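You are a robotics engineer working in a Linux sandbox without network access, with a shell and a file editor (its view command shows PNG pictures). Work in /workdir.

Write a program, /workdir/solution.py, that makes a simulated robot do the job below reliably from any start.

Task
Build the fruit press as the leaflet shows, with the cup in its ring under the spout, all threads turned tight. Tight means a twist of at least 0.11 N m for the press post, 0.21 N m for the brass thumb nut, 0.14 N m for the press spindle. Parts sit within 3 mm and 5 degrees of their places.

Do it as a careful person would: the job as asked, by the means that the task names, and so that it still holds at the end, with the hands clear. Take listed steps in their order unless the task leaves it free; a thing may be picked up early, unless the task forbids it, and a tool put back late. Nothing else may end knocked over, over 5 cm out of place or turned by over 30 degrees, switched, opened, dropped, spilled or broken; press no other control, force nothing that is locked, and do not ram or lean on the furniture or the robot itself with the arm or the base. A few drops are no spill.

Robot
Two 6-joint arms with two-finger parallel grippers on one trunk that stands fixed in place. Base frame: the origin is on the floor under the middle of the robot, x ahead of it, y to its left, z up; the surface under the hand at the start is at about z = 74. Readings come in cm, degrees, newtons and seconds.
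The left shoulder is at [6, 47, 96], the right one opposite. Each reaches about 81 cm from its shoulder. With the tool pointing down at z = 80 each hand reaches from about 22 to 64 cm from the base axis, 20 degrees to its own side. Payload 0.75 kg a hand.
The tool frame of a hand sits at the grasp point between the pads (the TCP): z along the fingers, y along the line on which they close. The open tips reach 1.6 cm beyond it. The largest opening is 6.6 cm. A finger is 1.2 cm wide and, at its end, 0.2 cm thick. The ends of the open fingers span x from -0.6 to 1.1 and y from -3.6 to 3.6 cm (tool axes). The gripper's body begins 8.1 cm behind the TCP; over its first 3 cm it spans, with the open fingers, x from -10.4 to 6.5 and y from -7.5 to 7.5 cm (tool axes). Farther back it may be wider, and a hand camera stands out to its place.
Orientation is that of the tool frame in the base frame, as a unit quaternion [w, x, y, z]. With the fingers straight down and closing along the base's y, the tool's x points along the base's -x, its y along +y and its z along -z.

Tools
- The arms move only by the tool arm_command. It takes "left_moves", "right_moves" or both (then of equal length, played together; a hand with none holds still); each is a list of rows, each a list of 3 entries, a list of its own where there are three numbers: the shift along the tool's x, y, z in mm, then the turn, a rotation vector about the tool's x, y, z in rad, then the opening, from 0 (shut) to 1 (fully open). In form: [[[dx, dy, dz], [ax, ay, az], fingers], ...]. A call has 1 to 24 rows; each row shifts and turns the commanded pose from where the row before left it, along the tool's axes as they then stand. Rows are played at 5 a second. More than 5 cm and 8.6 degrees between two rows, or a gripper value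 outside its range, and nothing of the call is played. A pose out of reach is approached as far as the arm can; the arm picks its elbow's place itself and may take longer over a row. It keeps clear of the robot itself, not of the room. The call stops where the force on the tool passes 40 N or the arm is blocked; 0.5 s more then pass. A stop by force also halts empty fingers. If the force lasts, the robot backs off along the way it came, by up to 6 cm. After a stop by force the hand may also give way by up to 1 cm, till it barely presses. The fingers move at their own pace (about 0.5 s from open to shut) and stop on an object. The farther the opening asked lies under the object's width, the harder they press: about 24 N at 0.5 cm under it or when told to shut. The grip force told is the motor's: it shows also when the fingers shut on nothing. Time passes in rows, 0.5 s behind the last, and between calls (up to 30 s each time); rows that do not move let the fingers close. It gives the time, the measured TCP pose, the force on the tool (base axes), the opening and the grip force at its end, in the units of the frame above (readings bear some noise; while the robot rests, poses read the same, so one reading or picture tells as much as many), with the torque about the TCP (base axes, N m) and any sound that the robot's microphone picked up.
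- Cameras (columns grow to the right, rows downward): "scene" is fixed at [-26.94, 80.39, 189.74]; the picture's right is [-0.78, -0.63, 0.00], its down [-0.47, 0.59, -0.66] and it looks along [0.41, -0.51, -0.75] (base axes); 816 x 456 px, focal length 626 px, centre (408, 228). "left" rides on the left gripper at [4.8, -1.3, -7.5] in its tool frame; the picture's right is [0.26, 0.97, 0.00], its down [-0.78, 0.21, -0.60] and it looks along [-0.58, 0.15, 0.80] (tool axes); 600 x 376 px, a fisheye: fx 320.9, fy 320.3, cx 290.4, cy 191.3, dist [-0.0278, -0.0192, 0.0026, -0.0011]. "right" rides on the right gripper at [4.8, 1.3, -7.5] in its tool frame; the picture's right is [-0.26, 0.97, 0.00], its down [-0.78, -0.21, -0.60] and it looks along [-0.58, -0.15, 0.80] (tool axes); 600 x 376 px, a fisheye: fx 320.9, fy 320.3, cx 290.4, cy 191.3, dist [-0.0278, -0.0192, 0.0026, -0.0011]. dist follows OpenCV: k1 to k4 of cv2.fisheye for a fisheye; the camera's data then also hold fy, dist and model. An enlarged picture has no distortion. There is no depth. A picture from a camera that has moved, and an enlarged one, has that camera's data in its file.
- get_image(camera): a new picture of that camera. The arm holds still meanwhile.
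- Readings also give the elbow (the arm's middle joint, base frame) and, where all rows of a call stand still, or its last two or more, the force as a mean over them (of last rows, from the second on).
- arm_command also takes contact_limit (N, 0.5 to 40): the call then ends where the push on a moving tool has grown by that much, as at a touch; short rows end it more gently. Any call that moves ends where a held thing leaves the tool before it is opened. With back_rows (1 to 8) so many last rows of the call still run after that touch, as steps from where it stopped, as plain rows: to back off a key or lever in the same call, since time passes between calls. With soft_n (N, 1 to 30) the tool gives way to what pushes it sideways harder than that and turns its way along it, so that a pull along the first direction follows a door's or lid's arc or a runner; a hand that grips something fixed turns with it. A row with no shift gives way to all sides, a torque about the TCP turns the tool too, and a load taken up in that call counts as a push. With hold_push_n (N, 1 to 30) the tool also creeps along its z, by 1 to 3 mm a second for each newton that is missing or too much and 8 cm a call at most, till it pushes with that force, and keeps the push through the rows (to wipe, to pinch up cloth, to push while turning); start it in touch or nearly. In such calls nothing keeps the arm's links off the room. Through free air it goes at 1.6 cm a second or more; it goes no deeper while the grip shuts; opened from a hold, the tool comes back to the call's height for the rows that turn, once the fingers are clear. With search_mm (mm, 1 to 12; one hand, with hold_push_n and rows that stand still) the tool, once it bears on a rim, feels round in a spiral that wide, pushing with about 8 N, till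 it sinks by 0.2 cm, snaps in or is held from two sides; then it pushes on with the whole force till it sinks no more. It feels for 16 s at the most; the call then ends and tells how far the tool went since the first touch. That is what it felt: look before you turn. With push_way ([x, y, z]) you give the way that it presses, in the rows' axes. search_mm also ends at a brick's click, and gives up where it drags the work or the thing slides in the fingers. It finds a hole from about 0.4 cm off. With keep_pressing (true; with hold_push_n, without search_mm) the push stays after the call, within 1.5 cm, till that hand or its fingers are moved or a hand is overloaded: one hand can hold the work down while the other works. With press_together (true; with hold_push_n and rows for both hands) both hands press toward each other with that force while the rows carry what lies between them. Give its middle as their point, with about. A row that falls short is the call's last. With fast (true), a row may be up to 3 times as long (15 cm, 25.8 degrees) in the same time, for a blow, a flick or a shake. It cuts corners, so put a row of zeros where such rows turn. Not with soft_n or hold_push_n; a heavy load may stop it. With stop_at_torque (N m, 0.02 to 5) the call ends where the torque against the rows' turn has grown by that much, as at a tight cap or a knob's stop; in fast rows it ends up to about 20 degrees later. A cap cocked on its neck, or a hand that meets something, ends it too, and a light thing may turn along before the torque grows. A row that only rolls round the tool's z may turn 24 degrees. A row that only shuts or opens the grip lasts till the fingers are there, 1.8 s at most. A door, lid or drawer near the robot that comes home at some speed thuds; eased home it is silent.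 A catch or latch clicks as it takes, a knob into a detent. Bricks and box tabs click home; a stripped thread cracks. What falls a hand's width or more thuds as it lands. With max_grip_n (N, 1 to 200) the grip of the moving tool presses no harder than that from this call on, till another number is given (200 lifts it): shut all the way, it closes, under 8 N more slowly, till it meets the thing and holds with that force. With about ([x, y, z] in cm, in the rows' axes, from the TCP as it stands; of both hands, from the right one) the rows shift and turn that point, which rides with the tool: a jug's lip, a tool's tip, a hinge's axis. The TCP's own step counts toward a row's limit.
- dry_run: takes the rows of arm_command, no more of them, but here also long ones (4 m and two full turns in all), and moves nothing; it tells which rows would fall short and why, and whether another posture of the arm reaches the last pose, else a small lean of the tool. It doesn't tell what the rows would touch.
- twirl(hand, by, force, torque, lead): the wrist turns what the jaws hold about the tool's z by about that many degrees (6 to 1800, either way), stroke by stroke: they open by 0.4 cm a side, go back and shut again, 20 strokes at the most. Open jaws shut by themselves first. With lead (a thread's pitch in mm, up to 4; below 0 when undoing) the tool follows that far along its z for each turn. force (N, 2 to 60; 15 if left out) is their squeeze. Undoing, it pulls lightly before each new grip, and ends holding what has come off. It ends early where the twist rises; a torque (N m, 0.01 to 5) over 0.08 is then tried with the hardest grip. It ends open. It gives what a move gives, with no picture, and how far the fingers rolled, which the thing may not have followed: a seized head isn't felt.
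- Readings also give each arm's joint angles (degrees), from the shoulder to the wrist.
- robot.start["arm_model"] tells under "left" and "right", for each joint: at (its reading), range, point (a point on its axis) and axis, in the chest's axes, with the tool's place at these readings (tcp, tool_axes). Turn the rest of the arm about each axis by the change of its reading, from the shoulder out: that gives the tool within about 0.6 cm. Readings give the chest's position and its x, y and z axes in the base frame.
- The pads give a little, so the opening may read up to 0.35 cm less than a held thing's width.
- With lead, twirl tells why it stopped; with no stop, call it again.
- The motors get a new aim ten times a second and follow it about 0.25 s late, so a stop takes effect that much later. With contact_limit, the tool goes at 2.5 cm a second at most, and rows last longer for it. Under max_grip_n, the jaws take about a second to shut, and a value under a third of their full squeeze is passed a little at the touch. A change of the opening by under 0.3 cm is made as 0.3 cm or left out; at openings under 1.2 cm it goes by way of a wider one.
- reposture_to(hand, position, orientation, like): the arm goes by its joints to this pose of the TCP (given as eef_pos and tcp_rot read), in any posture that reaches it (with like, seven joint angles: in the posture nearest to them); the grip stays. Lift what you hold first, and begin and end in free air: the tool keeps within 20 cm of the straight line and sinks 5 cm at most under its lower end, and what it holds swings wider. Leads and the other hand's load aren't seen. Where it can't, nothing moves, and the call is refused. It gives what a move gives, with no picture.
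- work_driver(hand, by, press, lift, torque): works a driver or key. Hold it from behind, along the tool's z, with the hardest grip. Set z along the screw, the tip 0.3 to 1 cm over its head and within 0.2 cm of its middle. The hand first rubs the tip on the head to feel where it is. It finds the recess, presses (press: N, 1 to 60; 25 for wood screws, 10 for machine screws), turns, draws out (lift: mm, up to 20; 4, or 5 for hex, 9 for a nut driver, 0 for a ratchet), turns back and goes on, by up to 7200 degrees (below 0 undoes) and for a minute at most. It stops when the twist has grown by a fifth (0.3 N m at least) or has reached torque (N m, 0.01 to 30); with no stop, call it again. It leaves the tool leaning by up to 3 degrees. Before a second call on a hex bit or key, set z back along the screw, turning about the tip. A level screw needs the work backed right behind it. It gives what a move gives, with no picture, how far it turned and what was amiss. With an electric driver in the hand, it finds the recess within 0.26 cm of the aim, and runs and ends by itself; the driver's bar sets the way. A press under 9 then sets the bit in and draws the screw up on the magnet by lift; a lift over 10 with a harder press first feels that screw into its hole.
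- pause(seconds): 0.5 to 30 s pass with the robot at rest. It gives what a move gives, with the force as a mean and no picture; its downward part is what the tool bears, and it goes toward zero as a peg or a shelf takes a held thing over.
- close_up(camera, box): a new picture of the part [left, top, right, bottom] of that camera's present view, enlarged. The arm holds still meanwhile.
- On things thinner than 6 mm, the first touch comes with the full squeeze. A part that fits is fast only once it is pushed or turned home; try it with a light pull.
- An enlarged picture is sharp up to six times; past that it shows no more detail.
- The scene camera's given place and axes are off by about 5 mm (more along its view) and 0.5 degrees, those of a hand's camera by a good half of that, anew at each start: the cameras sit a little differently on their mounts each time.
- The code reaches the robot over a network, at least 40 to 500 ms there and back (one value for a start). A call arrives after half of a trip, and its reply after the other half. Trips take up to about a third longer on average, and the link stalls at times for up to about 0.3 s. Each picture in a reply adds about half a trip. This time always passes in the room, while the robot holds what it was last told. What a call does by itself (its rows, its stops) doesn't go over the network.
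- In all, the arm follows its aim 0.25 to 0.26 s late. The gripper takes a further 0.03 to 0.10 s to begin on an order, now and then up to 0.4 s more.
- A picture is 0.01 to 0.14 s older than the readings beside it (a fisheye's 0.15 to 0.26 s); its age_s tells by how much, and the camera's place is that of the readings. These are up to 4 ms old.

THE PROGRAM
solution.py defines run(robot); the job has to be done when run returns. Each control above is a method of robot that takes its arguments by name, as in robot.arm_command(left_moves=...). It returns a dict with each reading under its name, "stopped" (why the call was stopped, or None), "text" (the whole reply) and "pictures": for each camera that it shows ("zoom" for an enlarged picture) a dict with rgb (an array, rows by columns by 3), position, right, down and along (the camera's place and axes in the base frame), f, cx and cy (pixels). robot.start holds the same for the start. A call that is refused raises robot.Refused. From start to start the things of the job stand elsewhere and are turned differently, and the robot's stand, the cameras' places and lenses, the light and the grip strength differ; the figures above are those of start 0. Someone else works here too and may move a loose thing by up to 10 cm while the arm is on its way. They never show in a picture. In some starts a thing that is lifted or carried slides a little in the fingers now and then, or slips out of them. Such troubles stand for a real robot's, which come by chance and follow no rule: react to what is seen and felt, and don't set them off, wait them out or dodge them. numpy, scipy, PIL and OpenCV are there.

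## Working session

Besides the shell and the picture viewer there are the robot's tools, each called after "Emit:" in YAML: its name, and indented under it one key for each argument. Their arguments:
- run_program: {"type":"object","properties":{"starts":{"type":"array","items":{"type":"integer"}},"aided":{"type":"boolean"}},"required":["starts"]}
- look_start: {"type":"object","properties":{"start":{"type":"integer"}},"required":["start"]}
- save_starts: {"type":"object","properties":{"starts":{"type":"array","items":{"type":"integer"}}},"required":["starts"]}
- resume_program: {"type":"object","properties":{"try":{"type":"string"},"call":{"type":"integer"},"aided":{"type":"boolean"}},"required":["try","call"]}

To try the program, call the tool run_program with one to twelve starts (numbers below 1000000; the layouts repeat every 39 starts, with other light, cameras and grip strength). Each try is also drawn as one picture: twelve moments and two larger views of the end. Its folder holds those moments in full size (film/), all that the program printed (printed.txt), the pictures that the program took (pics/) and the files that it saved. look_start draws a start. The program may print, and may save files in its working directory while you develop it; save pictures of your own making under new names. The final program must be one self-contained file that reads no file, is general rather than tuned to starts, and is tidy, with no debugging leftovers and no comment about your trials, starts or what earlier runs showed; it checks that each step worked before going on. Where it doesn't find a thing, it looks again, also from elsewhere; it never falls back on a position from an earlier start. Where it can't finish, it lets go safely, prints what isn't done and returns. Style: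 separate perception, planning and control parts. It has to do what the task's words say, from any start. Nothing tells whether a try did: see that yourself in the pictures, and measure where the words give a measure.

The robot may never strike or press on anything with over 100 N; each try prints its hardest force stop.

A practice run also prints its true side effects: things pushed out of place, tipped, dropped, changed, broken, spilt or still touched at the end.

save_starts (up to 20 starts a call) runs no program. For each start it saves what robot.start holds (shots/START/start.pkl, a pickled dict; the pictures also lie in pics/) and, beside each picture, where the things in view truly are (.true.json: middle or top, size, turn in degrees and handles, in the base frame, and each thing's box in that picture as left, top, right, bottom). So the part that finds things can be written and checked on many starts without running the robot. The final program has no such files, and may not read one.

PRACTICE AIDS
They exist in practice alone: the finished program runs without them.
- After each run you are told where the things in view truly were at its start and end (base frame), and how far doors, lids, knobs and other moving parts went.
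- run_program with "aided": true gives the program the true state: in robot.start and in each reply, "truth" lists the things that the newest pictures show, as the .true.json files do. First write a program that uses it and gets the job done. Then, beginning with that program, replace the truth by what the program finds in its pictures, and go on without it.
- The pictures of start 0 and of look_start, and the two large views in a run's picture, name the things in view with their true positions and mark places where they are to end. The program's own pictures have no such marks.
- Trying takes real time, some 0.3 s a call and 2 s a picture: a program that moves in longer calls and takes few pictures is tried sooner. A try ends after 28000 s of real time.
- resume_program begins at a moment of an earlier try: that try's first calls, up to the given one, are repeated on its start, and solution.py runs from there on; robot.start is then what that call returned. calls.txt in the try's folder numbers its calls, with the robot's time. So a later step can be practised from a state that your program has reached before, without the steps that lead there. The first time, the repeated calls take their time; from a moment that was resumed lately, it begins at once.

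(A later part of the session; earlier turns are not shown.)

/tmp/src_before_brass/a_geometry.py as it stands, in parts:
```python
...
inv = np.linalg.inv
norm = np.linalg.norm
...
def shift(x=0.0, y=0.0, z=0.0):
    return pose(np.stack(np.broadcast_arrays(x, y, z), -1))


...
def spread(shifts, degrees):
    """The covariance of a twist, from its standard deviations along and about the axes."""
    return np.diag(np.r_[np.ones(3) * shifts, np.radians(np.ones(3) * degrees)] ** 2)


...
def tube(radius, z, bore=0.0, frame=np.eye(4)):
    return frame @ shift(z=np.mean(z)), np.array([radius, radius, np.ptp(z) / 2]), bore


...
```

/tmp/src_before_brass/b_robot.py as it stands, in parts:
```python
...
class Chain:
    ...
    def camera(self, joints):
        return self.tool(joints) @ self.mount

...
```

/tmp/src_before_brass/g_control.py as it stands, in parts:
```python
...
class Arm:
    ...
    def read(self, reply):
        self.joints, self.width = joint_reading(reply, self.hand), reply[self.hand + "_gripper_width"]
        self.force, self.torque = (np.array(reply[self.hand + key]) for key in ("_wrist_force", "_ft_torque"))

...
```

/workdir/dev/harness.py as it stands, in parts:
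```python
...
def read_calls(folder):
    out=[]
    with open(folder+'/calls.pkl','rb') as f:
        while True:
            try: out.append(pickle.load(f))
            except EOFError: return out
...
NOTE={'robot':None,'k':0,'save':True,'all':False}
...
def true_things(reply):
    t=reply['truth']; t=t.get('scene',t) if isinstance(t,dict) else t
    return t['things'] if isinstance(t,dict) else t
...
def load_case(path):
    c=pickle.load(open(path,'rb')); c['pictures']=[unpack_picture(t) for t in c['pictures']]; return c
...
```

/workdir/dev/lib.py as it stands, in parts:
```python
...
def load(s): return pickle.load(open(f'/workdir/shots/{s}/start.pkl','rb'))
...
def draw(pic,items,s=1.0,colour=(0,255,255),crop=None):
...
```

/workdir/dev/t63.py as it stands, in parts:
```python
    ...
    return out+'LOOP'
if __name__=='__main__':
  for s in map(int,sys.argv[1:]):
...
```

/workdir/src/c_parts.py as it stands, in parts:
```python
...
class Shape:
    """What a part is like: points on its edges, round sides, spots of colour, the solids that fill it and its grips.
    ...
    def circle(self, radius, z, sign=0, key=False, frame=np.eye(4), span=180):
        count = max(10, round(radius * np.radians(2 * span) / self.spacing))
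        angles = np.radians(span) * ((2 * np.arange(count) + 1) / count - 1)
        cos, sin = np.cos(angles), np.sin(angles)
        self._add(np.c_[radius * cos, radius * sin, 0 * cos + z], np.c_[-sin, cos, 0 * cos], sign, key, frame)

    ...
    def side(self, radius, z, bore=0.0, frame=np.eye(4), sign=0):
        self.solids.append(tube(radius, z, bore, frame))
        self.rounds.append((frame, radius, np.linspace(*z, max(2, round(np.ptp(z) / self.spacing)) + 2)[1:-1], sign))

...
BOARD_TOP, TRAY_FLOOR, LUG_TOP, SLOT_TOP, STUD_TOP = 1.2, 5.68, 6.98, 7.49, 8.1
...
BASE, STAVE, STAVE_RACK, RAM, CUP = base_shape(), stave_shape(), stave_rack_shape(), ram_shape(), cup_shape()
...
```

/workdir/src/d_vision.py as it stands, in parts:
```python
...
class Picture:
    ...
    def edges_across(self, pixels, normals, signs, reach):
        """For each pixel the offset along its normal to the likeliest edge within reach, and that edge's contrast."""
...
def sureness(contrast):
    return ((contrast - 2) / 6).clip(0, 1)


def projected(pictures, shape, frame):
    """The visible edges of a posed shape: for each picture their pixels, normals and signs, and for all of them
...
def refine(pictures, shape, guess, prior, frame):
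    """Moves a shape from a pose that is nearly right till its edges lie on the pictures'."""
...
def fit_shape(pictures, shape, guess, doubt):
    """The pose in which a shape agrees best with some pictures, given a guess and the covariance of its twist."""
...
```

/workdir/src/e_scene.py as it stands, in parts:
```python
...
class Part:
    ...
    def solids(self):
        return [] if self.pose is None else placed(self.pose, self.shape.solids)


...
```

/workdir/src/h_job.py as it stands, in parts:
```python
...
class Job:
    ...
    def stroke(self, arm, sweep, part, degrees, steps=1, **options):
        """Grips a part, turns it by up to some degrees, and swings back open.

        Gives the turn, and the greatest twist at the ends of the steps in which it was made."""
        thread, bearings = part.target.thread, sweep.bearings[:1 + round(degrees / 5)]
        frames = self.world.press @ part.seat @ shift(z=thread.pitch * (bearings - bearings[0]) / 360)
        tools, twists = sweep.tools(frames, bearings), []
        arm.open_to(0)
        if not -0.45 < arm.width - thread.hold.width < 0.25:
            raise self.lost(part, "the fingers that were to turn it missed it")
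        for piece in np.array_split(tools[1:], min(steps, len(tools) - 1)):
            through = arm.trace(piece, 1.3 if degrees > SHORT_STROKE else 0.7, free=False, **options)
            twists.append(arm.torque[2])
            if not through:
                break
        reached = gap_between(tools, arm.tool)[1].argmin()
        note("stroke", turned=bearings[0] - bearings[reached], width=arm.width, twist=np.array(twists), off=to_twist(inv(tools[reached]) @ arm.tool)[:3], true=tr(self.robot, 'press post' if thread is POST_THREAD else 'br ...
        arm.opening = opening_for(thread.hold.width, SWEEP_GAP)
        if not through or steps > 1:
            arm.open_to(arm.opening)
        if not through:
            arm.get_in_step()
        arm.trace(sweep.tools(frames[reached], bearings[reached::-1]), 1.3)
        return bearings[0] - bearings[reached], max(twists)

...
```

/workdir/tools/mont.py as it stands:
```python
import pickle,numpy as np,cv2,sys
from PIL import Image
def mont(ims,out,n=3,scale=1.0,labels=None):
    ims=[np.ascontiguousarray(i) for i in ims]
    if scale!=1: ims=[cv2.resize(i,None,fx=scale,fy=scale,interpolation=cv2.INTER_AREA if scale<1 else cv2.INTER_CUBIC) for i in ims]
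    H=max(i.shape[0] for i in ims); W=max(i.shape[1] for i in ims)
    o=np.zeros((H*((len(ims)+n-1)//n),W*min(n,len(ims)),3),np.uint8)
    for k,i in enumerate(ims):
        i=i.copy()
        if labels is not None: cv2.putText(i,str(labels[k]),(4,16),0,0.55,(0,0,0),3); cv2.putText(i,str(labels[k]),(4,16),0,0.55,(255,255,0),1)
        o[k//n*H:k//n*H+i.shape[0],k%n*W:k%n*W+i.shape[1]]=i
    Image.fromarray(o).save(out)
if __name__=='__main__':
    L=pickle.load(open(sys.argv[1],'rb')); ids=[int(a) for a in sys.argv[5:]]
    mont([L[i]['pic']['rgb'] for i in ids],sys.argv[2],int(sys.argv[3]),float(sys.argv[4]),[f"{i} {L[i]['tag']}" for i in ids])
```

```bash
cd /workdir; export OMP_NUM_THREADS=1 OPENBLAS_NUM_THREADS=1; ls runs/041_start0/cases | tail -2; cat > dev/t92.py <<'EOF'
exec(open('/workdir/dev/lib.py').read())
NOTE['save']=False
ims=[]
for f in sorted(glob.glob('runs/041_start0/cases/*cup*')):
    c=load_case(f); ims+=[cv2.resize(draw(p,[(CUP,c['out'])],1,crop=400),(400,400)) for p in c['pictures']]
cv2.imwrite('/tmp/m.png',np.hstack(ims)[...,::-1])
log=read_calls('runs/041_start0')
for n in range(1010,1028):
    o=[o for o in true_things(log[n][2]) if 'cup' in o['name']]; print(n+1,log[n][0][:6],o and (o[0]['centre'],o[0]['tilt']),end=' | ')
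log=read_calls('runs/041_start12'); print()
for n in range(866,876): print(n+1,log[n][0],log[n][2].get('left_joint angles'),log[n][2].get('right_joint angles'))
EOF
python dev/t92.py; grep "seat spindle\|pick spindle\|hand over" runs/041_start12/notes.txt | head -4; grep -h "slid\|placed cup\|measure cup left" runs/041_start*/notes.txt | cut -c1-100 | awk '{printf "%s%s", $0, (NR%4? " || " : "\n")}' | sed 's/measure cup left//g; s/  */ /g' | cut -c1-330
```

```text
1012_held_cup.pkl
1023_placed_cup.pkl
1011 close_ ([25.8, 9.7, 77.9], 0) | 1012 close_ ([25.8, 9.7, 77.8], 0) | 1013 arm_co ([25.9, 9.6, 76.9], 1) | 1014 arm_co ([27.8, 9.3, 77.0], 1) | 1015 arm_co ([28.7, 9.4, 76.9], 1) | 1016 arm_co ([28.8, 9.7, 76.9], 1) | 1017 arm_co ([28.8, 9.9, 76.9], 1) | 1018 arm_co ([29.0, 9.7, 77.1], 1) | 1019 arm_co ([29.1, 9.5, 76.9], 0) | 1020 arm_co ([29.1, 9.6, 76.9], 0) | 1021 arm_co ([29.1, 9.6, 76.9], 0) | 1022 close_ ([29.1, 9.6, 76.9], 0) | 1023 close_ ([29.1, 9.6, 76.9], 0) | 1024 arm_co ([29.1, 9.6, 76.9], 0) | 1025 arm_co ([29.1, 9.6, 76.9], 0) | 1026 repost ([29.1, 9.6, 76.9], 0) | 1027 arm_co ([29.1, 9.6, 76.9], 0) | 1028 repost ([29.1, 9.6, 76.9], 0) | 
867 arm_command [64.5, -6.2, 0.0, 95.0, -40.6, 56.0, 58.1] [32.7, 16.3, 0.0, 104.3, 75.0, 28.2, 13.3]
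868 arm_command [64.5, -6.3, 0.0, 95.1, -40.6, 56.0, 58.1] [53.0, 34.4, 0.0, 81.7, 156.2, 18.1, 19.6]
869 close_up None None
870 close_up None None
871 arm_command [14.2, -23.3, 0.0, 90.3, 0.0, 102.9, 0.0] [53.0, 34.6, 0.0, 81.4, 156.2, 18.0, 19.8]
872 reposture_to [14.2, -23.3, 0.0, 90.3, 0.1, 103.0, 0.0] [53.0, 34.6, 0.0, 81.4, 156.2, 18.0, 19.8]
873 arm_command [14.2, -23.3, 0.0, 90.3, 0.1, 103.0, 0.0] [52.7, 37.1, 0.0, 83.1, 163.5, 27.8, 12.7]
874 arm_command [14.2, -23.3, 0.0, 90.3, 0.1, 102.9, 0.0] [52.7, 38.9, 0.0, 83.6, 164.4, 30.1, 11.5]
875 arm_command [14.2, -23.3, 0.0, 90.3, 0.1, 102.9, 0.0] [52.7, 38.9, 0.0, 83.6, 164.0, 30.8, 11.8]
876 arm_command [14.2, -23.3, 0.0, 90.3, 0.1, 102.9, 0.0] [52.7, 38.8, 0.0, 83.6, 164.0, 31.0, 12.0]
[859] pick spindle right cost=3.44 gap=0.55 width=1.40 at=[-0.04  0.14  5.43] tilt=4.35
[865] seat spindle cost=1.83 seat=9
[990] lean force=3.00 F=6.21 need=15.08 went=0.01 slide=[-0. -0.01 -0.01] read=[-3.3 6.3 2.8] ra || [991] lean force=5.00 F=8.36 need=15.08 went=0.01 slide=[-0. -0.01 -0.01] read=[-1.6 8.4 7.2] ra || [992] lean force=7.00 F=12.85 need=15.08 went=0.02 slide=[-0. -0.02 -0.02] read=[-5.5 13. 2.4] r || [993] lean force=9.00 F=13.75 
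[994] lean force=11.00 F=16.66 need=15.08 went=0.03 slide=[ 0.01 -0.03 -0.02] read=[-5.3 16.8 4.2] || [1012] support=0.58 seen=153 err=[-0.06 0.05 -0.1 0.45 0.9 -0.01] || [1017] slid at=[ 0.1 -0.06 0.14 -0.19 0.12 0.13] force=[-2.5 3.2 3.3] || [1023] support=0.48 seen=209 err=[ 0.19 -0.15 0.13 3.68 2.66 -0. ]
[1023] placed cup off=[ 0.19 -0.15 0.13 3.68 2.66 -0. ] at=[-12.01 -0.15 1.33] yaw=0.09 || [1006] lean force=3.00 F=4.74 need=11.86 went=0.03 slide=[-0.06 0.06 0.01] read=[ 0.7 -5.5 4.6] r || [1007] lean force=5.00 F=5.04 need=11.86 went=0.09 slide=[-0.03 0.11 0.01] read=[-2.5 -4.4 5.8] r || [1008] lean force=7.00 F=8.98 need=11
[1009] lean force=9.00 F=6.09 need=11.86 went=0.47 slide=[ 0.14 0.45 -0.03] read=[-6. -4. 9.8] r || [1010] lean force=11.00 F=8.86 need=11.86 went=0.61 slide=[ 0.23 0.57 -0.04] read=[-6.5 -6.8 14.5] || [1011] lean force=13.00 F=10.03 need=11.86 went=0.73 slide=[ 0.26 0.68 -0.06] read=[-9.6 -6.7 10.7] || [1012] lean force=15.00 F
[1029] support=0.62 seen=162 err=[-0.04 0.01 -0.1 -0.33 0.95 -0.01] || [1033] slid at=[-0.02 -0.05 0.15 -0.34 -0.1 0.26] force=[-3.1 2.9 1. ] || [1039] support=0.63 seen=209 err=[-0.01 0.06 0.02 1.13 0.25 -0. ] || [1039] placed cup off=[-0.01 0.06 0.02 1.13 0.25 -0. ] at=[-12.21 0.06 1.22] yaw=0.00
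[1000] lean force=3.00 F=3.04 need=8.05 went=0.04 slide=[-0.01 0.06 -0. ] read=[-0.7 -3.7 5.4] ra || [1001] lean force=5.00 F=4.39 need=8.05 went=0.34 slide=[ 0.18 0.3 -0.02] read=[-3.3 -2.9 3.3] ra || [1002] lean force=7.00 F=6.07 need=8.05 went=0.65 slide=[ 0.41 0.52 -0.02] read=[-4.2 -4.4 7.4] ra || [1003] lean force=9.00 F=7
[1004] lean force=11.00 F=10.12 need=8.05 went=1.27 slide=[0.79 1.01 0.09] read=[-8.9 -5.3 12.5] rad || [1021] support=0.61 seen=151 err=[-0.23 -0.03 -0.01 -0.74 3.14 -0. ] || [1024] slid at=[-0.01 -0.09 0.07 -0.07 -0.22 -0.02] force=[-2.1 3.6 1.5] || [1030] support=0.59 seen=200 err=[ 0. 0.06 -0.01 1.29 -0.05 -0. ]
[1030] placed cup off=[ 0. 0.06 -0.01 1.29 -0.05 -0. ] at=[-12.2 0.06 1.19] yaw=-0.00 || [1021] lean force=3.00 F=3.63 need=8.75 went=0.13 slide=[ 0.04 0.16 -0.05] read=[-3.3 -1.7 0.9] ra || [1022] lean force=5.00 F=4.21 need=8.75 went=0.33 slide=[ 0.16 0.33 -0.05] read=[-5.5 0.1 3.8] ra || [1023] lean force=7.00 F=5.36 need=8.7
[1024] lean force=9.00 F=8.11 need=8.75 went=0.90 slide=[ 0.59 0.7 -0.07] read=[-10.2 -0.3 6.8] || [1025] lean force=11.00 F=8.66 need=8.75 went=1.02 slide=[ 0.72 0.73 -0.02] read=[-7.1 -5. 12.2] r || [1026] lean force=13.00 F=11.87 need=8.75 went=1.04 slide=[ 0.72 0.76 -0.02] read=[-10.5 -5.9 6. || [1043] support=0.65 seen=165 
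[1047] slid at=[-0.01 -0.07 0.16 -0.05 -0.19 -0.27] force=[-2.9 3.9 3.1] || [1053] support=0.54 seen=197 err=[-0.05 0.06 -0.06 1.03 0.87 0. ] || [1053] placed cup off=[-0.05 0.06 -0.06 1.03 0.87 0. ] at=[-12.25 0.06 1.14] yaw=0.01 || [1143] lean force=3.00 F=4.57 need=13.03 went=0.05 slide=[0.03 0.06 0.01] read=[-4.5 -0.9 0.7] r
[1144] lean force=5.00 F=4.83 need=13.03 went=0.18 slide=[0.15 0.12 0.01] read=[-4.3 -2.5 3.5] radi || [1145] lean force=7.00 F=6.63 need=13.03 went=0.27 slide=[ 0.23 0.18 -0.02] read=[-6.2 -2.4 3.2] r || [1146] lean force=9.00 F=4.94 need=13.03 went=0.41 slide=[ 0.35 0.26 -0.03] read=[-3.5 -5.6 4.2] r || [1147] lean force=11.00
[1148] lean force=13.00 F=8.80 need=13.03 went=0.65 slide=[ 0.57 0.37 -0.06] read=[-7.7 -5. 5.2] || [1149] lean force=15.00 F=11.69 need=13.03 went=0.80 slide=[ 0.7 0.45 -0.08] read=[-10.6 -5.4 5 || [1150] lean force=17.00 F=12.93 need=13.03 went=1.23 slide=[ 1.05 0.79 -0.17] read=[-11.3 -7.4 7 || [1151] lean force=19.00 F=15.77
[1169] support=0.62 seen=167 err=[-0.02 -0. -0.07 -0.23 0.25 0. ] || [1173] slid at=[ 0.02 -0.1 0.19 -0.16 -0.28 -0.16] force=[-3.1 4. 1.5] || [1179] support=0.53 seen=200 err=[ 0.02 -0.03 -0.01 -0.51 -0.44 -0. ] || [1179] placed cup off=[ 0.02 -0.03 -0.01 -0.51 -0.44 -0. ] at=[-12.18 -0.03 1.19] yaw=0.00
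[1125] lean force=3.00 F=3.93 need=10.93 went=0.15 slide=[0.13 0.09 0.03] read=[-4.9 1.1 5.9] radi || [1126] lean force=5.00 F=5.06 need=10.93 went=0.32 slide=[0.28 0.16 0.14] read=[-4.8 -1.7 9.3] radi || [1127] lean force=7.00 F=5.85 need=10.93 went=0.45 slide=[0.38 0.24 0.2 ] read=[-4.8 -3.5 8.2] radi || [1128] lean force=9.00
[1129] lean force=11.00 F=10.32 need=10.93 went=0.53 slide=[0.43 0.31 0.2 ] read=[-8.7 -5.7 10.7] ra || [1130] lean force=13.00 F=10.55 need=10.93 went=0.57 slide=[0.45 0.36 0.2 ] read=[-9.2 -5.2 9. ] ra || [1131] lean force=15.00 F=11.86 need=10.93 went=0.71 slide=[0.57 0.44 0.19] read=[-9.4 -7.8 9.9] ra || [1153] support=0.62 
[1158] slid at=[-0.1 0.02 0.22 -0.12 0.21 0.08] force=[-3. 5. 2.6] || [1166] support=0.50 seen=207 err=[-0.03 0.02 0. 0.38 0.65 -0. ] || [1166] placed cup off=[-0.03 0.02 0. 0.38 0.65 -0. ] at=[-12.23 0.02 1.2 ] yaw=0.00 || [1030] lean force=3.00 F=4.34 need=12.94 went=0.02 slide=[-0. 0.05 -0.01] read=[-4.4 -0.5 1.4] r
[1031] lean force=5.00 F=5.09 need=12.94 went=0.13 slide=[0.1 0.11 0.02] read=[-4.9 -1.4 3.7] radi || [1032] lean force=7.00 F=8.91 need=12.94 went=0.26 slide=[ 0.22 0.17 -0.02] read=[-9.1 -0.8 4.5] r || [1033] lean force=9.00 F=7.37 need=12.94 went=0.38 slide=[ 0.33 0.22 -0.02] read=[-7. -2.3 3.9] r || [1034] lean force=11.00 F
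[1035] lean force=13.00 F=8.57 need=12.94 went=0.71 slide=[ 0.63 0.35 -0.04] read=[-7.3 -5.3 7. ] || [1036] lean force=15.00 F=11.82 need=12.94 went=0.79 slide=[ 0.7 0.39 -0.04] read=[-10.2 -6.9 6 || [1037] lean force=17.00 F=10.40 need=12.94 went=0.99 slide=[ 0.89 0.46 -0.06] read=[-7.9 -9.4 6.6] || [1038] lean force=19.00 F=14
[1057] support=0.65 seen=157 err=[-0.03 0.01 -0.1 -0.18 0.43 0. ] || [1061] slid at=[-0.06 0.05 0.2 -0.23 -0.02 0.13] force=[-2.7 3. 2.3] || [1067] support=0.62 seen=196 err=[ 0.11 0.06 0.06 0.98 -2. 0. ] || [1067] placed cup off=[ 0.11 0.06 0.06 0.98 -2. 0. ] at=[-12.09 0.06 1.26] yaw=-0.02
[1010] lean force=3.00 F=4.15 need=15.51 went=0.02 slide=[0.02 0. 0. ] read=[-3.8 -2.1 3.3] radi || [1011] lean force=5.00 F=7.11 need=15.51 went=0.04 slide=[ 0.04 0. -0.01] read=[-6.6 -3.2 2.6] r || [1012] lean force=7.00 F=10.25 need=15.51 went=0.09 slide=[ 0.09 0. -0.04] read=[-9.8 -3.2 9. ] || [1013] lean force=9.00 F=12.43 
[1014] lean force=11.00 F=14.71 need=15.51 went=0.09 slide=[ 0.1 -0.01 -0.05] read=[-13.5 -7.3 7 || [1015] lean force=13.00 F=18.13 need=15.51 went=0.09 slide=[ 0.1 -0.02 -0.05] read=[-17. -7.3 5 || [1033] support=0.49 seen=150 err=[ 0.03 -0.03 0.02 0.33 -0.69 -0.01] || [1037] slid at=[ 0.11 -0.05 0.13 0.04 -0.17 -0.2 ] force=[-
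[1044] support=0.45 seen=246 err=[ 0.02 0.01 -0.01 0.14 -0.13 0. ] || [1044] placed cup off=[ 0.02 0.01 -0.01 0.14 -0.13 0. ] at=[-12.18 0.01 1.19] yaw=-0.00 || [994] lean force=3.00 F=3.65 need=11.45 went=0.06 slide=[ 0.01 0.07 -0. ] read=[-1.3 -3.5 2.9] ra || [995] lean force=5.00 F=5.26 need=11.45 went=0.14 slide=[ 0.04 0.14 
[996] lean force=7.00 F=6.38 need=11.45 went=0.21 slide=[ 0.09 0.19 -0.03] read=[-5.1 -4.3 7.5] ra || [997] lean force=9.00 F=6.87 need=11.45 went=0.50 slide=[ 0.24 0.44 -0.07] read=[-6.8 -3.8 8. ] ra || [998] lean force=11.00 F=9.28 need=11.45 went=0.81 slide=[ 0.5 0.64 -0.09] read=[-8.6 -5.5 12.5] r || [999] lean force=13.00 F
[1000] lean force=15.00 F=12.40 need=11.45 went=1.02 slide=[ 0.63 0.81 -0.11] read=[-11.1 -7.6 11 || [1019] support=0.62 seen=168 err=[-0.01 0.06 -0.14 -0.22 0.43 0.01] || [1023] slid at=[-0.05 -0.09 0.19 -0.21 -0.16 -0.22] force=[-2.6 4.4 1.9] || [1029] support=0.59 seen=195 err=[-0. -0.03 -0. -0.49 -0.03 -0. ]
[1029] placed cup off=[-0. -0.03 -0. -0.49 -0.03 -0. ] at=[-12.2 -0.03 1.2 ] yaw=-0.00 || [1079] lean force=3.00 F=4.81 need=13.22 went=0.01 slide=[-0.01 -0. 0. ] read=[5. 1.8 5.9] radi || [1080] lean force=5.00 F=6.43 need=13.22 went=0.04 slide=[-0.04 -0.02 0.01] read=[6.6 1.5 3. ] radi || [1081] lean force=7.00 F=10.16 need=13
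[1082] lean force=9.00 F=12.41 need=13.22 went=0.05 slide=[-0.05 -0.01 0.01] read=[12.6 1.5 9.9] || [1083] lean force=11.00 F=11.35 need=13.22 went=0.06 slide=[-0.06 -0.01 0.01] read=[11.3 -1.1 8.2] || [1084] lean force=13.00 F=14.05 need=13.22 went=0.07 slide=[-0.07 -0.01 0.02] read=[14. -1.2 10.2] || [1114] support=0.61 seen=1
[1119] slid at=[ 0.01 -0.03 0.18 0.09 0.11 0.09] force=[-2.7 3.7 2. ] || [1125] support=0.53 seen=197 err=[ 0.01 -0.03 -0.01 -0.55 -0.22 -0. ] || [1125] placed cup off=[ 0.01 -0.03 -0.01 -0.55 -0.22 -0. ] at=[-12.19 -0.03 1.19] yaw=0.00 || [1036] lean force=3.00 F=2.02 need=10.90 went=0.15 slide=[ 0. 0.16 -0.08] read=[-4.4 -0.1 
[1037] lean force=5.00 F=3.37 need=10.90 went=0.24 slide=[ 0.04 0.25 -0.11] read=[-4.6 -1.5 5.3] r || [1038] lean force=7.00 F=5.88 need=10.90 went=0.61 slide=[ 0.28 0.55 -0.2 ] read=[-5.2 -4. 9. ] r || [1039] lean force=9.00 F=6.16 need=10.90 went=0.89 slide=[ 0.43 0.78 -0.3 ] read=[-7.7 -3.1 7.7] r || [1040] lean force=11.00 F
[1041] lean force=13.00 F=10.03 need=10.90 went=1.33 slide=[ 0.73 1.12 -0.35] read=[-7.1 -7.7 11.3] || [1042] lean force=15.00 F=14.00 need=10.90 went=1.34 slide=[ 0.73 1.13 -0.35] read=[ -6.1 -12.6 10 || [1059] support=0.52 seen=165 err=[-0.22 0.03 -0.19 0.39 3.15 -0. ] || [1064] slid at=[ 0.02 -0.01 0.12 -0.18 -0.09 -0.02] for
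[1070] support=0.52 seen=202 err=[-0.03 0.07 0.04 1.14 -0.03 -0. ] || [1070] placed cup off=[-0.03 0.07 0.04 1.14 -0.03 -0. ] at=[-12.23 0.07 1.24] yaw=-0.00 || 
```

View /tmp/m.png

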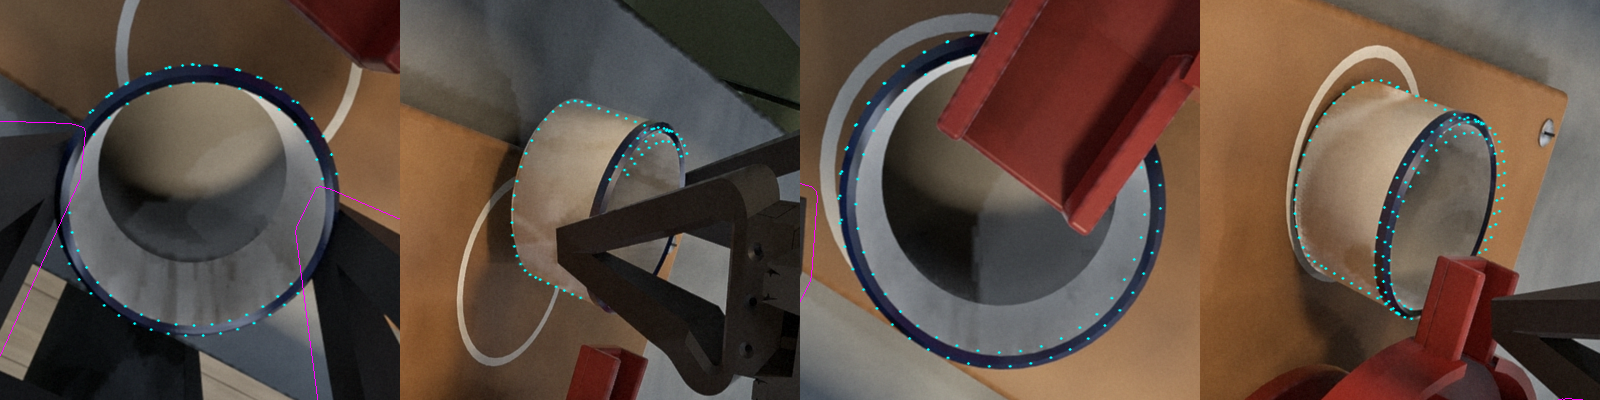

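```bash
cd /workdir; export OMP_NUM_THREADS=1 OPENBLAS_NUM_THREADS=1; cat > dev/t93.py <<'EOF'
exec(open('/workdir/dev/lib.py').read())
NOTE['save']=False
def cup_cases():
    if os.path.exists('dev/cups.pkl'): return pickle.load(open('dev/cups.pkl','rb'))
    out=[]
    for f in sorted(glob.glob('runs/04[01]*/cases/*_cup.pkl')+glob.glob('runs/038*/cases/*_cup.pkl')):
        n=int(os.path.basename(f)[:4]); log=read_calls(f.split('/cases')[0]); T=true_things(log[n-1][2])
        cup=[o for o in T if 'cup' in o['name']]; st=[o['centre'] for e in log[n-40:n+5] for o in true_things(e[2]) if o['name']=='press post']
        if cup and st:
            p=np.array([st[0][0],np.round((st[0][1]-10.8)/5)*5 if abs(((st[0][1]-10.8+2.5)%5)-2.5)<.5 else np.round((st[0][1]+10.8)/5)*5,74.])
            out.append((f,np.array(cup[0]['centre'])-p-[0,0,1.7],cup[0]['tilt']))
    pickle.dump(out,open('dev/cups.pkl','wb')); return out
if __name__=='__main__':
    rs,zs=np.arange(2.2,3.0,.03),np.r_[np.arange(-.15,.5,.04),np.arange(2.8,3.65,.04)]; M=np.zeros((2,len(zs),len(rs))); N=np.zeros_like(M)+1e-9
    for f,t,tilt in cup_cases():
        if 'placed' not in f: continue
        c=load_case(f); F=c['press']@shift(t[0],t[1],BOARD_TOP)
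        for p in c['pictures']:
            for i,z in enumerate(zs):
                for j,r in enumerate(rs):
                    s=Shape(.5); s.circle(r,z); s.solids=[tube(min(2.6,r-.03),(0,3.3),2.45)] if r>2.55 or z<1 else [tube(2.68,(0,3.35),r+.03)]
                    o,_=projected([p],s,F)
                    if o:
                        off,con=p.edges_across(*o[0][1:],2); k=int(p.camera[2,2]<-.8)
                        M[k,i,j]+=(np.sqrt(sureness(con))*np.exp(-.5*(off/.8)**2)).sum(); N[k,i,j]+=len(off)
    A=np.hstack([*(M/N),M.sum(0)/N.sum(0)])[::-1]; im=cv2.applyColorMap(cv2.resize((A/A.max()*255).astype(np.uint8),None,fx=12,fy=12,interpolation=0),cv2.COLORMAP_JET)
    for i,z in enumerate(zs[::-1]):
        if i%2==0: cv2.putText(im,'%.2f'%z,(0,i*12+10),0,.35,(255,255,255))
    for j,r in enumerate(np.tile(rs,3)):
        if j%3==0: cv2.putText(im,'%.2f'%r,(j*12,im.shape[0]//2+25),0,.33,(255,255,255))
    cv2.imwrite('/tmp/m.png',im); print(A.max(),len(cup_cases()))
EOF
timeout 560 python dev/t93.py
```

```text
0.6351758446313978 46
```

View /tmp/m.png

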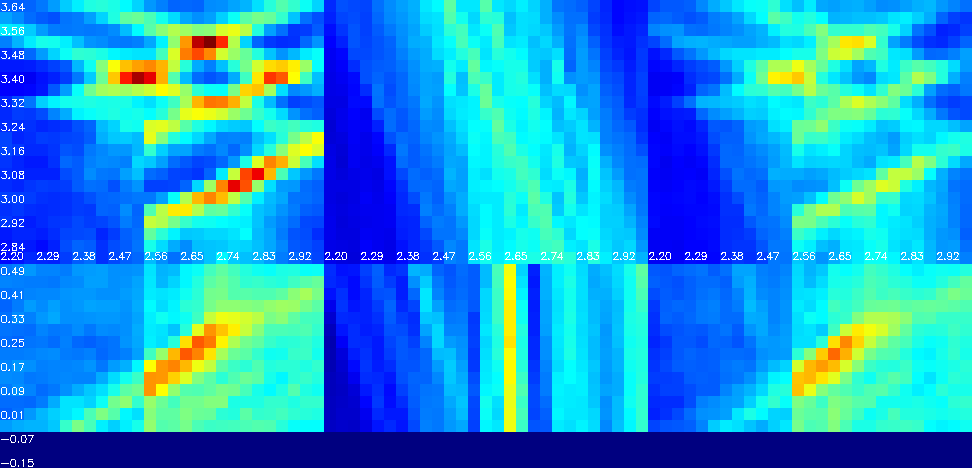

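```bash
cd /workdir; export OMP_NUM_THREADS=1 OPENBLAS_NUM_THREADS=1; cat > dev/t94.py <<'EOF'
exec(open('/workdir/dev/t93.py').read().split("if __name__")[0])
C=[(f,t,load_case(f)) for f,t,tilt in cup_cases()]; P=[x for x in C if 'placed' in x[0]]
def cup(ro,zt,zb,ri,rw,rb,z0,sg=1):
    s=Shape(.4,0); s.side(rw,(.3,zb),ri); s.circle(rb,z0); s.side(ro,(zb,zt),ri); s.circle(ro,zb,-sg); s.circle(ro,zt,-sg,key=True); s.circle(ri,zt,sg,key=True); s.solids.append(tube(rb,(0,.3))); return s
D=spread([.25,.25,.05],[.3,.3,3])
def score(v): 
    s=cup(*v); return np.mean([refine(c['pictures'],s,g,inv(D),g).support for f,t,c in P for g in [c['press']@shift(t[0],t[1],BOARD_TOP)]])
v=np.array([2.85,3.4,3.11,2.52,2.68,2.57,.12]); best=score(v); print(best)
for step in (.05,.025):
    for k in range(7):
        for sg in (1,-1):
            while True:
                w=v.copy(); w[k]+=sg*step; x=score(w)
                if x>best+.001: v,best=w,x
                else: break
    print(v.round(3).tolist(),best,flush=True)
for name,s in (('old',CUP),('new',cup(*v)),('unsigned',cup(*v,0))):
    E=[]
    for f,t,c in P:
        fit=fit_shape(c['pictures'],s,c['press']@shift(-12.2,0,BOARD_TOP),D); E.append([*((inv(c['press'])@fit.pose)[:2,3]-t[:2]),fit.support])
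    E=np.array(E); H=[]
    for f,t,c in C:
        if 'held' in f:
            fit=fit_shape(c['pictures'],s,c['guess'],c['args'][0][0]); H.append([*((inv(c['press'])@fit.pose)[:3,3]-t),fit.support])
    H=np.array(H); print(name,'placed mean',E.mean(0),'sd',E.std(0),'max',np.abs(E[:,:2]).max(0),'min sup %.2f'%E[:,2].min(),'| held',H.mean(0),H.std(0),'%.2f'%H[:,3].min())
EOF
timeout 570 python dev/t94.py
```

```text
0.41911335237119884
[2.8, 3.4, 3.06, 2.52, 2.73, 2.57, 0.12] 0.4434385586883743
[2.8, 3.4, 3.06, 2.52, 2.73, 2.595, 0.145] 0.45196923513152426
old placed mean [-0.    0.08  0.54] sd [0.1  0.09 0.06] max [0.22 0.2 ] min sup 0.45 | held [0.   0.04 0.19 0.61] [0.06 0.05 0.05 0.05] 0.49
new placed mean [0.   0.09 0.52] sd [0.1  0.08 0.08] max [0.22 0.21] min sup 0.34 | held [-0.05  0.    0.08  0.58] [0.06 0.05 0.06 0.05] 0.46
unsigned placed mean [0.   0.09 0.56] sd [0.09 0.09 0.07] max [0.21 0.21] min sup 0.41 | held [-0.05  0.01  0.08  0.63] [0.06 0.05 0.06 0.05] 0.50
```

```bash
cd /workdir; export OMP_NUM_THREADS=1 OPENBLAS_NUM_THREADS=1; cat > dev/t95.py <<'EOF'
exec(open('/workdir/dev/t94.py').read().split("def score")[0])
s=cup(2.8,3.4,3.06,2.52,2.73,2.59,.14,0); ims=[]; RING=Shape(.5); RING.circle(2.99,0); RING.circle(3.3,0)
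for f,t,c in P:
    fit=fit_shape(c['pictures'],s,c['press']@shift(-12.2,0,BOARD_TOP),D); m=(inv(c['press'])@fit.pose)[:2,3]+[12.2,0]; tt=t[:2]+[12.2,0]
    print(f[5:16],m,tt,'%.2f'%fit.support,end=' | ')
    if norm(m-tt)>.2 and len(ims)<4:
        ims+=[cv2.resize(draw(p,[(s,c['press']@shift(t[0],t[1],BOARD_TOP)),(RING,c['press']@shift(-12.2,0,BOARD_TOP))],1,crop=400),(400,400)) for p in c['pictures']]
cv2.imwrite('/tmp/m.png',np.hstack(ims)[...,::-1])
EOF
python dev/t95.py
```

```text
038_start44 [0.03 0.01] [-0.  0.] 0.59 | 038_start53 [0.01 0.  ] [-0.1 -0.1] 0.52 | 038_start55 [0.01 0.01] [-0.  -0.1] 0.59 | 038_start67 [-0.01  0.02] [-0.  0.] 0.62 | 040_start13 [-0.02  0.01] [-0.  -0.2] 0.68 | 040_start18 [-0.  0.] [-0.1 -0.2] 0.58 | 040_start27 [ 0.03 -0.08] [ 0.1 -0.2] 0.53 | 040_start30 [ 0.01 -0.1 ] [ 0.1 -0.2] 0.54 | 040_start31 [0.02 0.01] [ 0.1 -0.1] 0.53 | 040_start32 [0.   0.01] [-0.1 -0.2] 0.55 | 040_start37 [-0. -0.] [ 0.2 -0.1] 0.49 | 040_start38 [ 0.01 -0.02] [-0.1 -0.1] 0.52 | 041_start0/ [ 0.28 -0.42] [ 0.3 -0.4] 0.55 | 041_start1/ [ 0.01 -0.01] [-0.1  0. ] 0.47 | 041_start2/ [0.   0.01] [ 0.1 -0.1] 0.61 | 041_start20 [-0.    0.01] [-0.  -0.1] 0.68 | 041_start21 [-0.01 -0.01] [ 0.1 -0.2] 0.64 | 041_start23 [ 0.01 -0.  ] [-0.2 -0.1] 0.44 | 041_start25 [-0.17  0.06] [-0.2  0.1] 0.47 | 041_start3/ [0.1  0.05] [0.2 0.1] 0.41 | 041_start4/ [-0.02  0.  ] [ 0.  -0.2] 0.60 | 041_start7/ [-0.02  0.01] [-0.1 -0.2] 0.56 | 041_start8/ [-0.03  0.04] [-0.   0.1] 0.49 | 
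```

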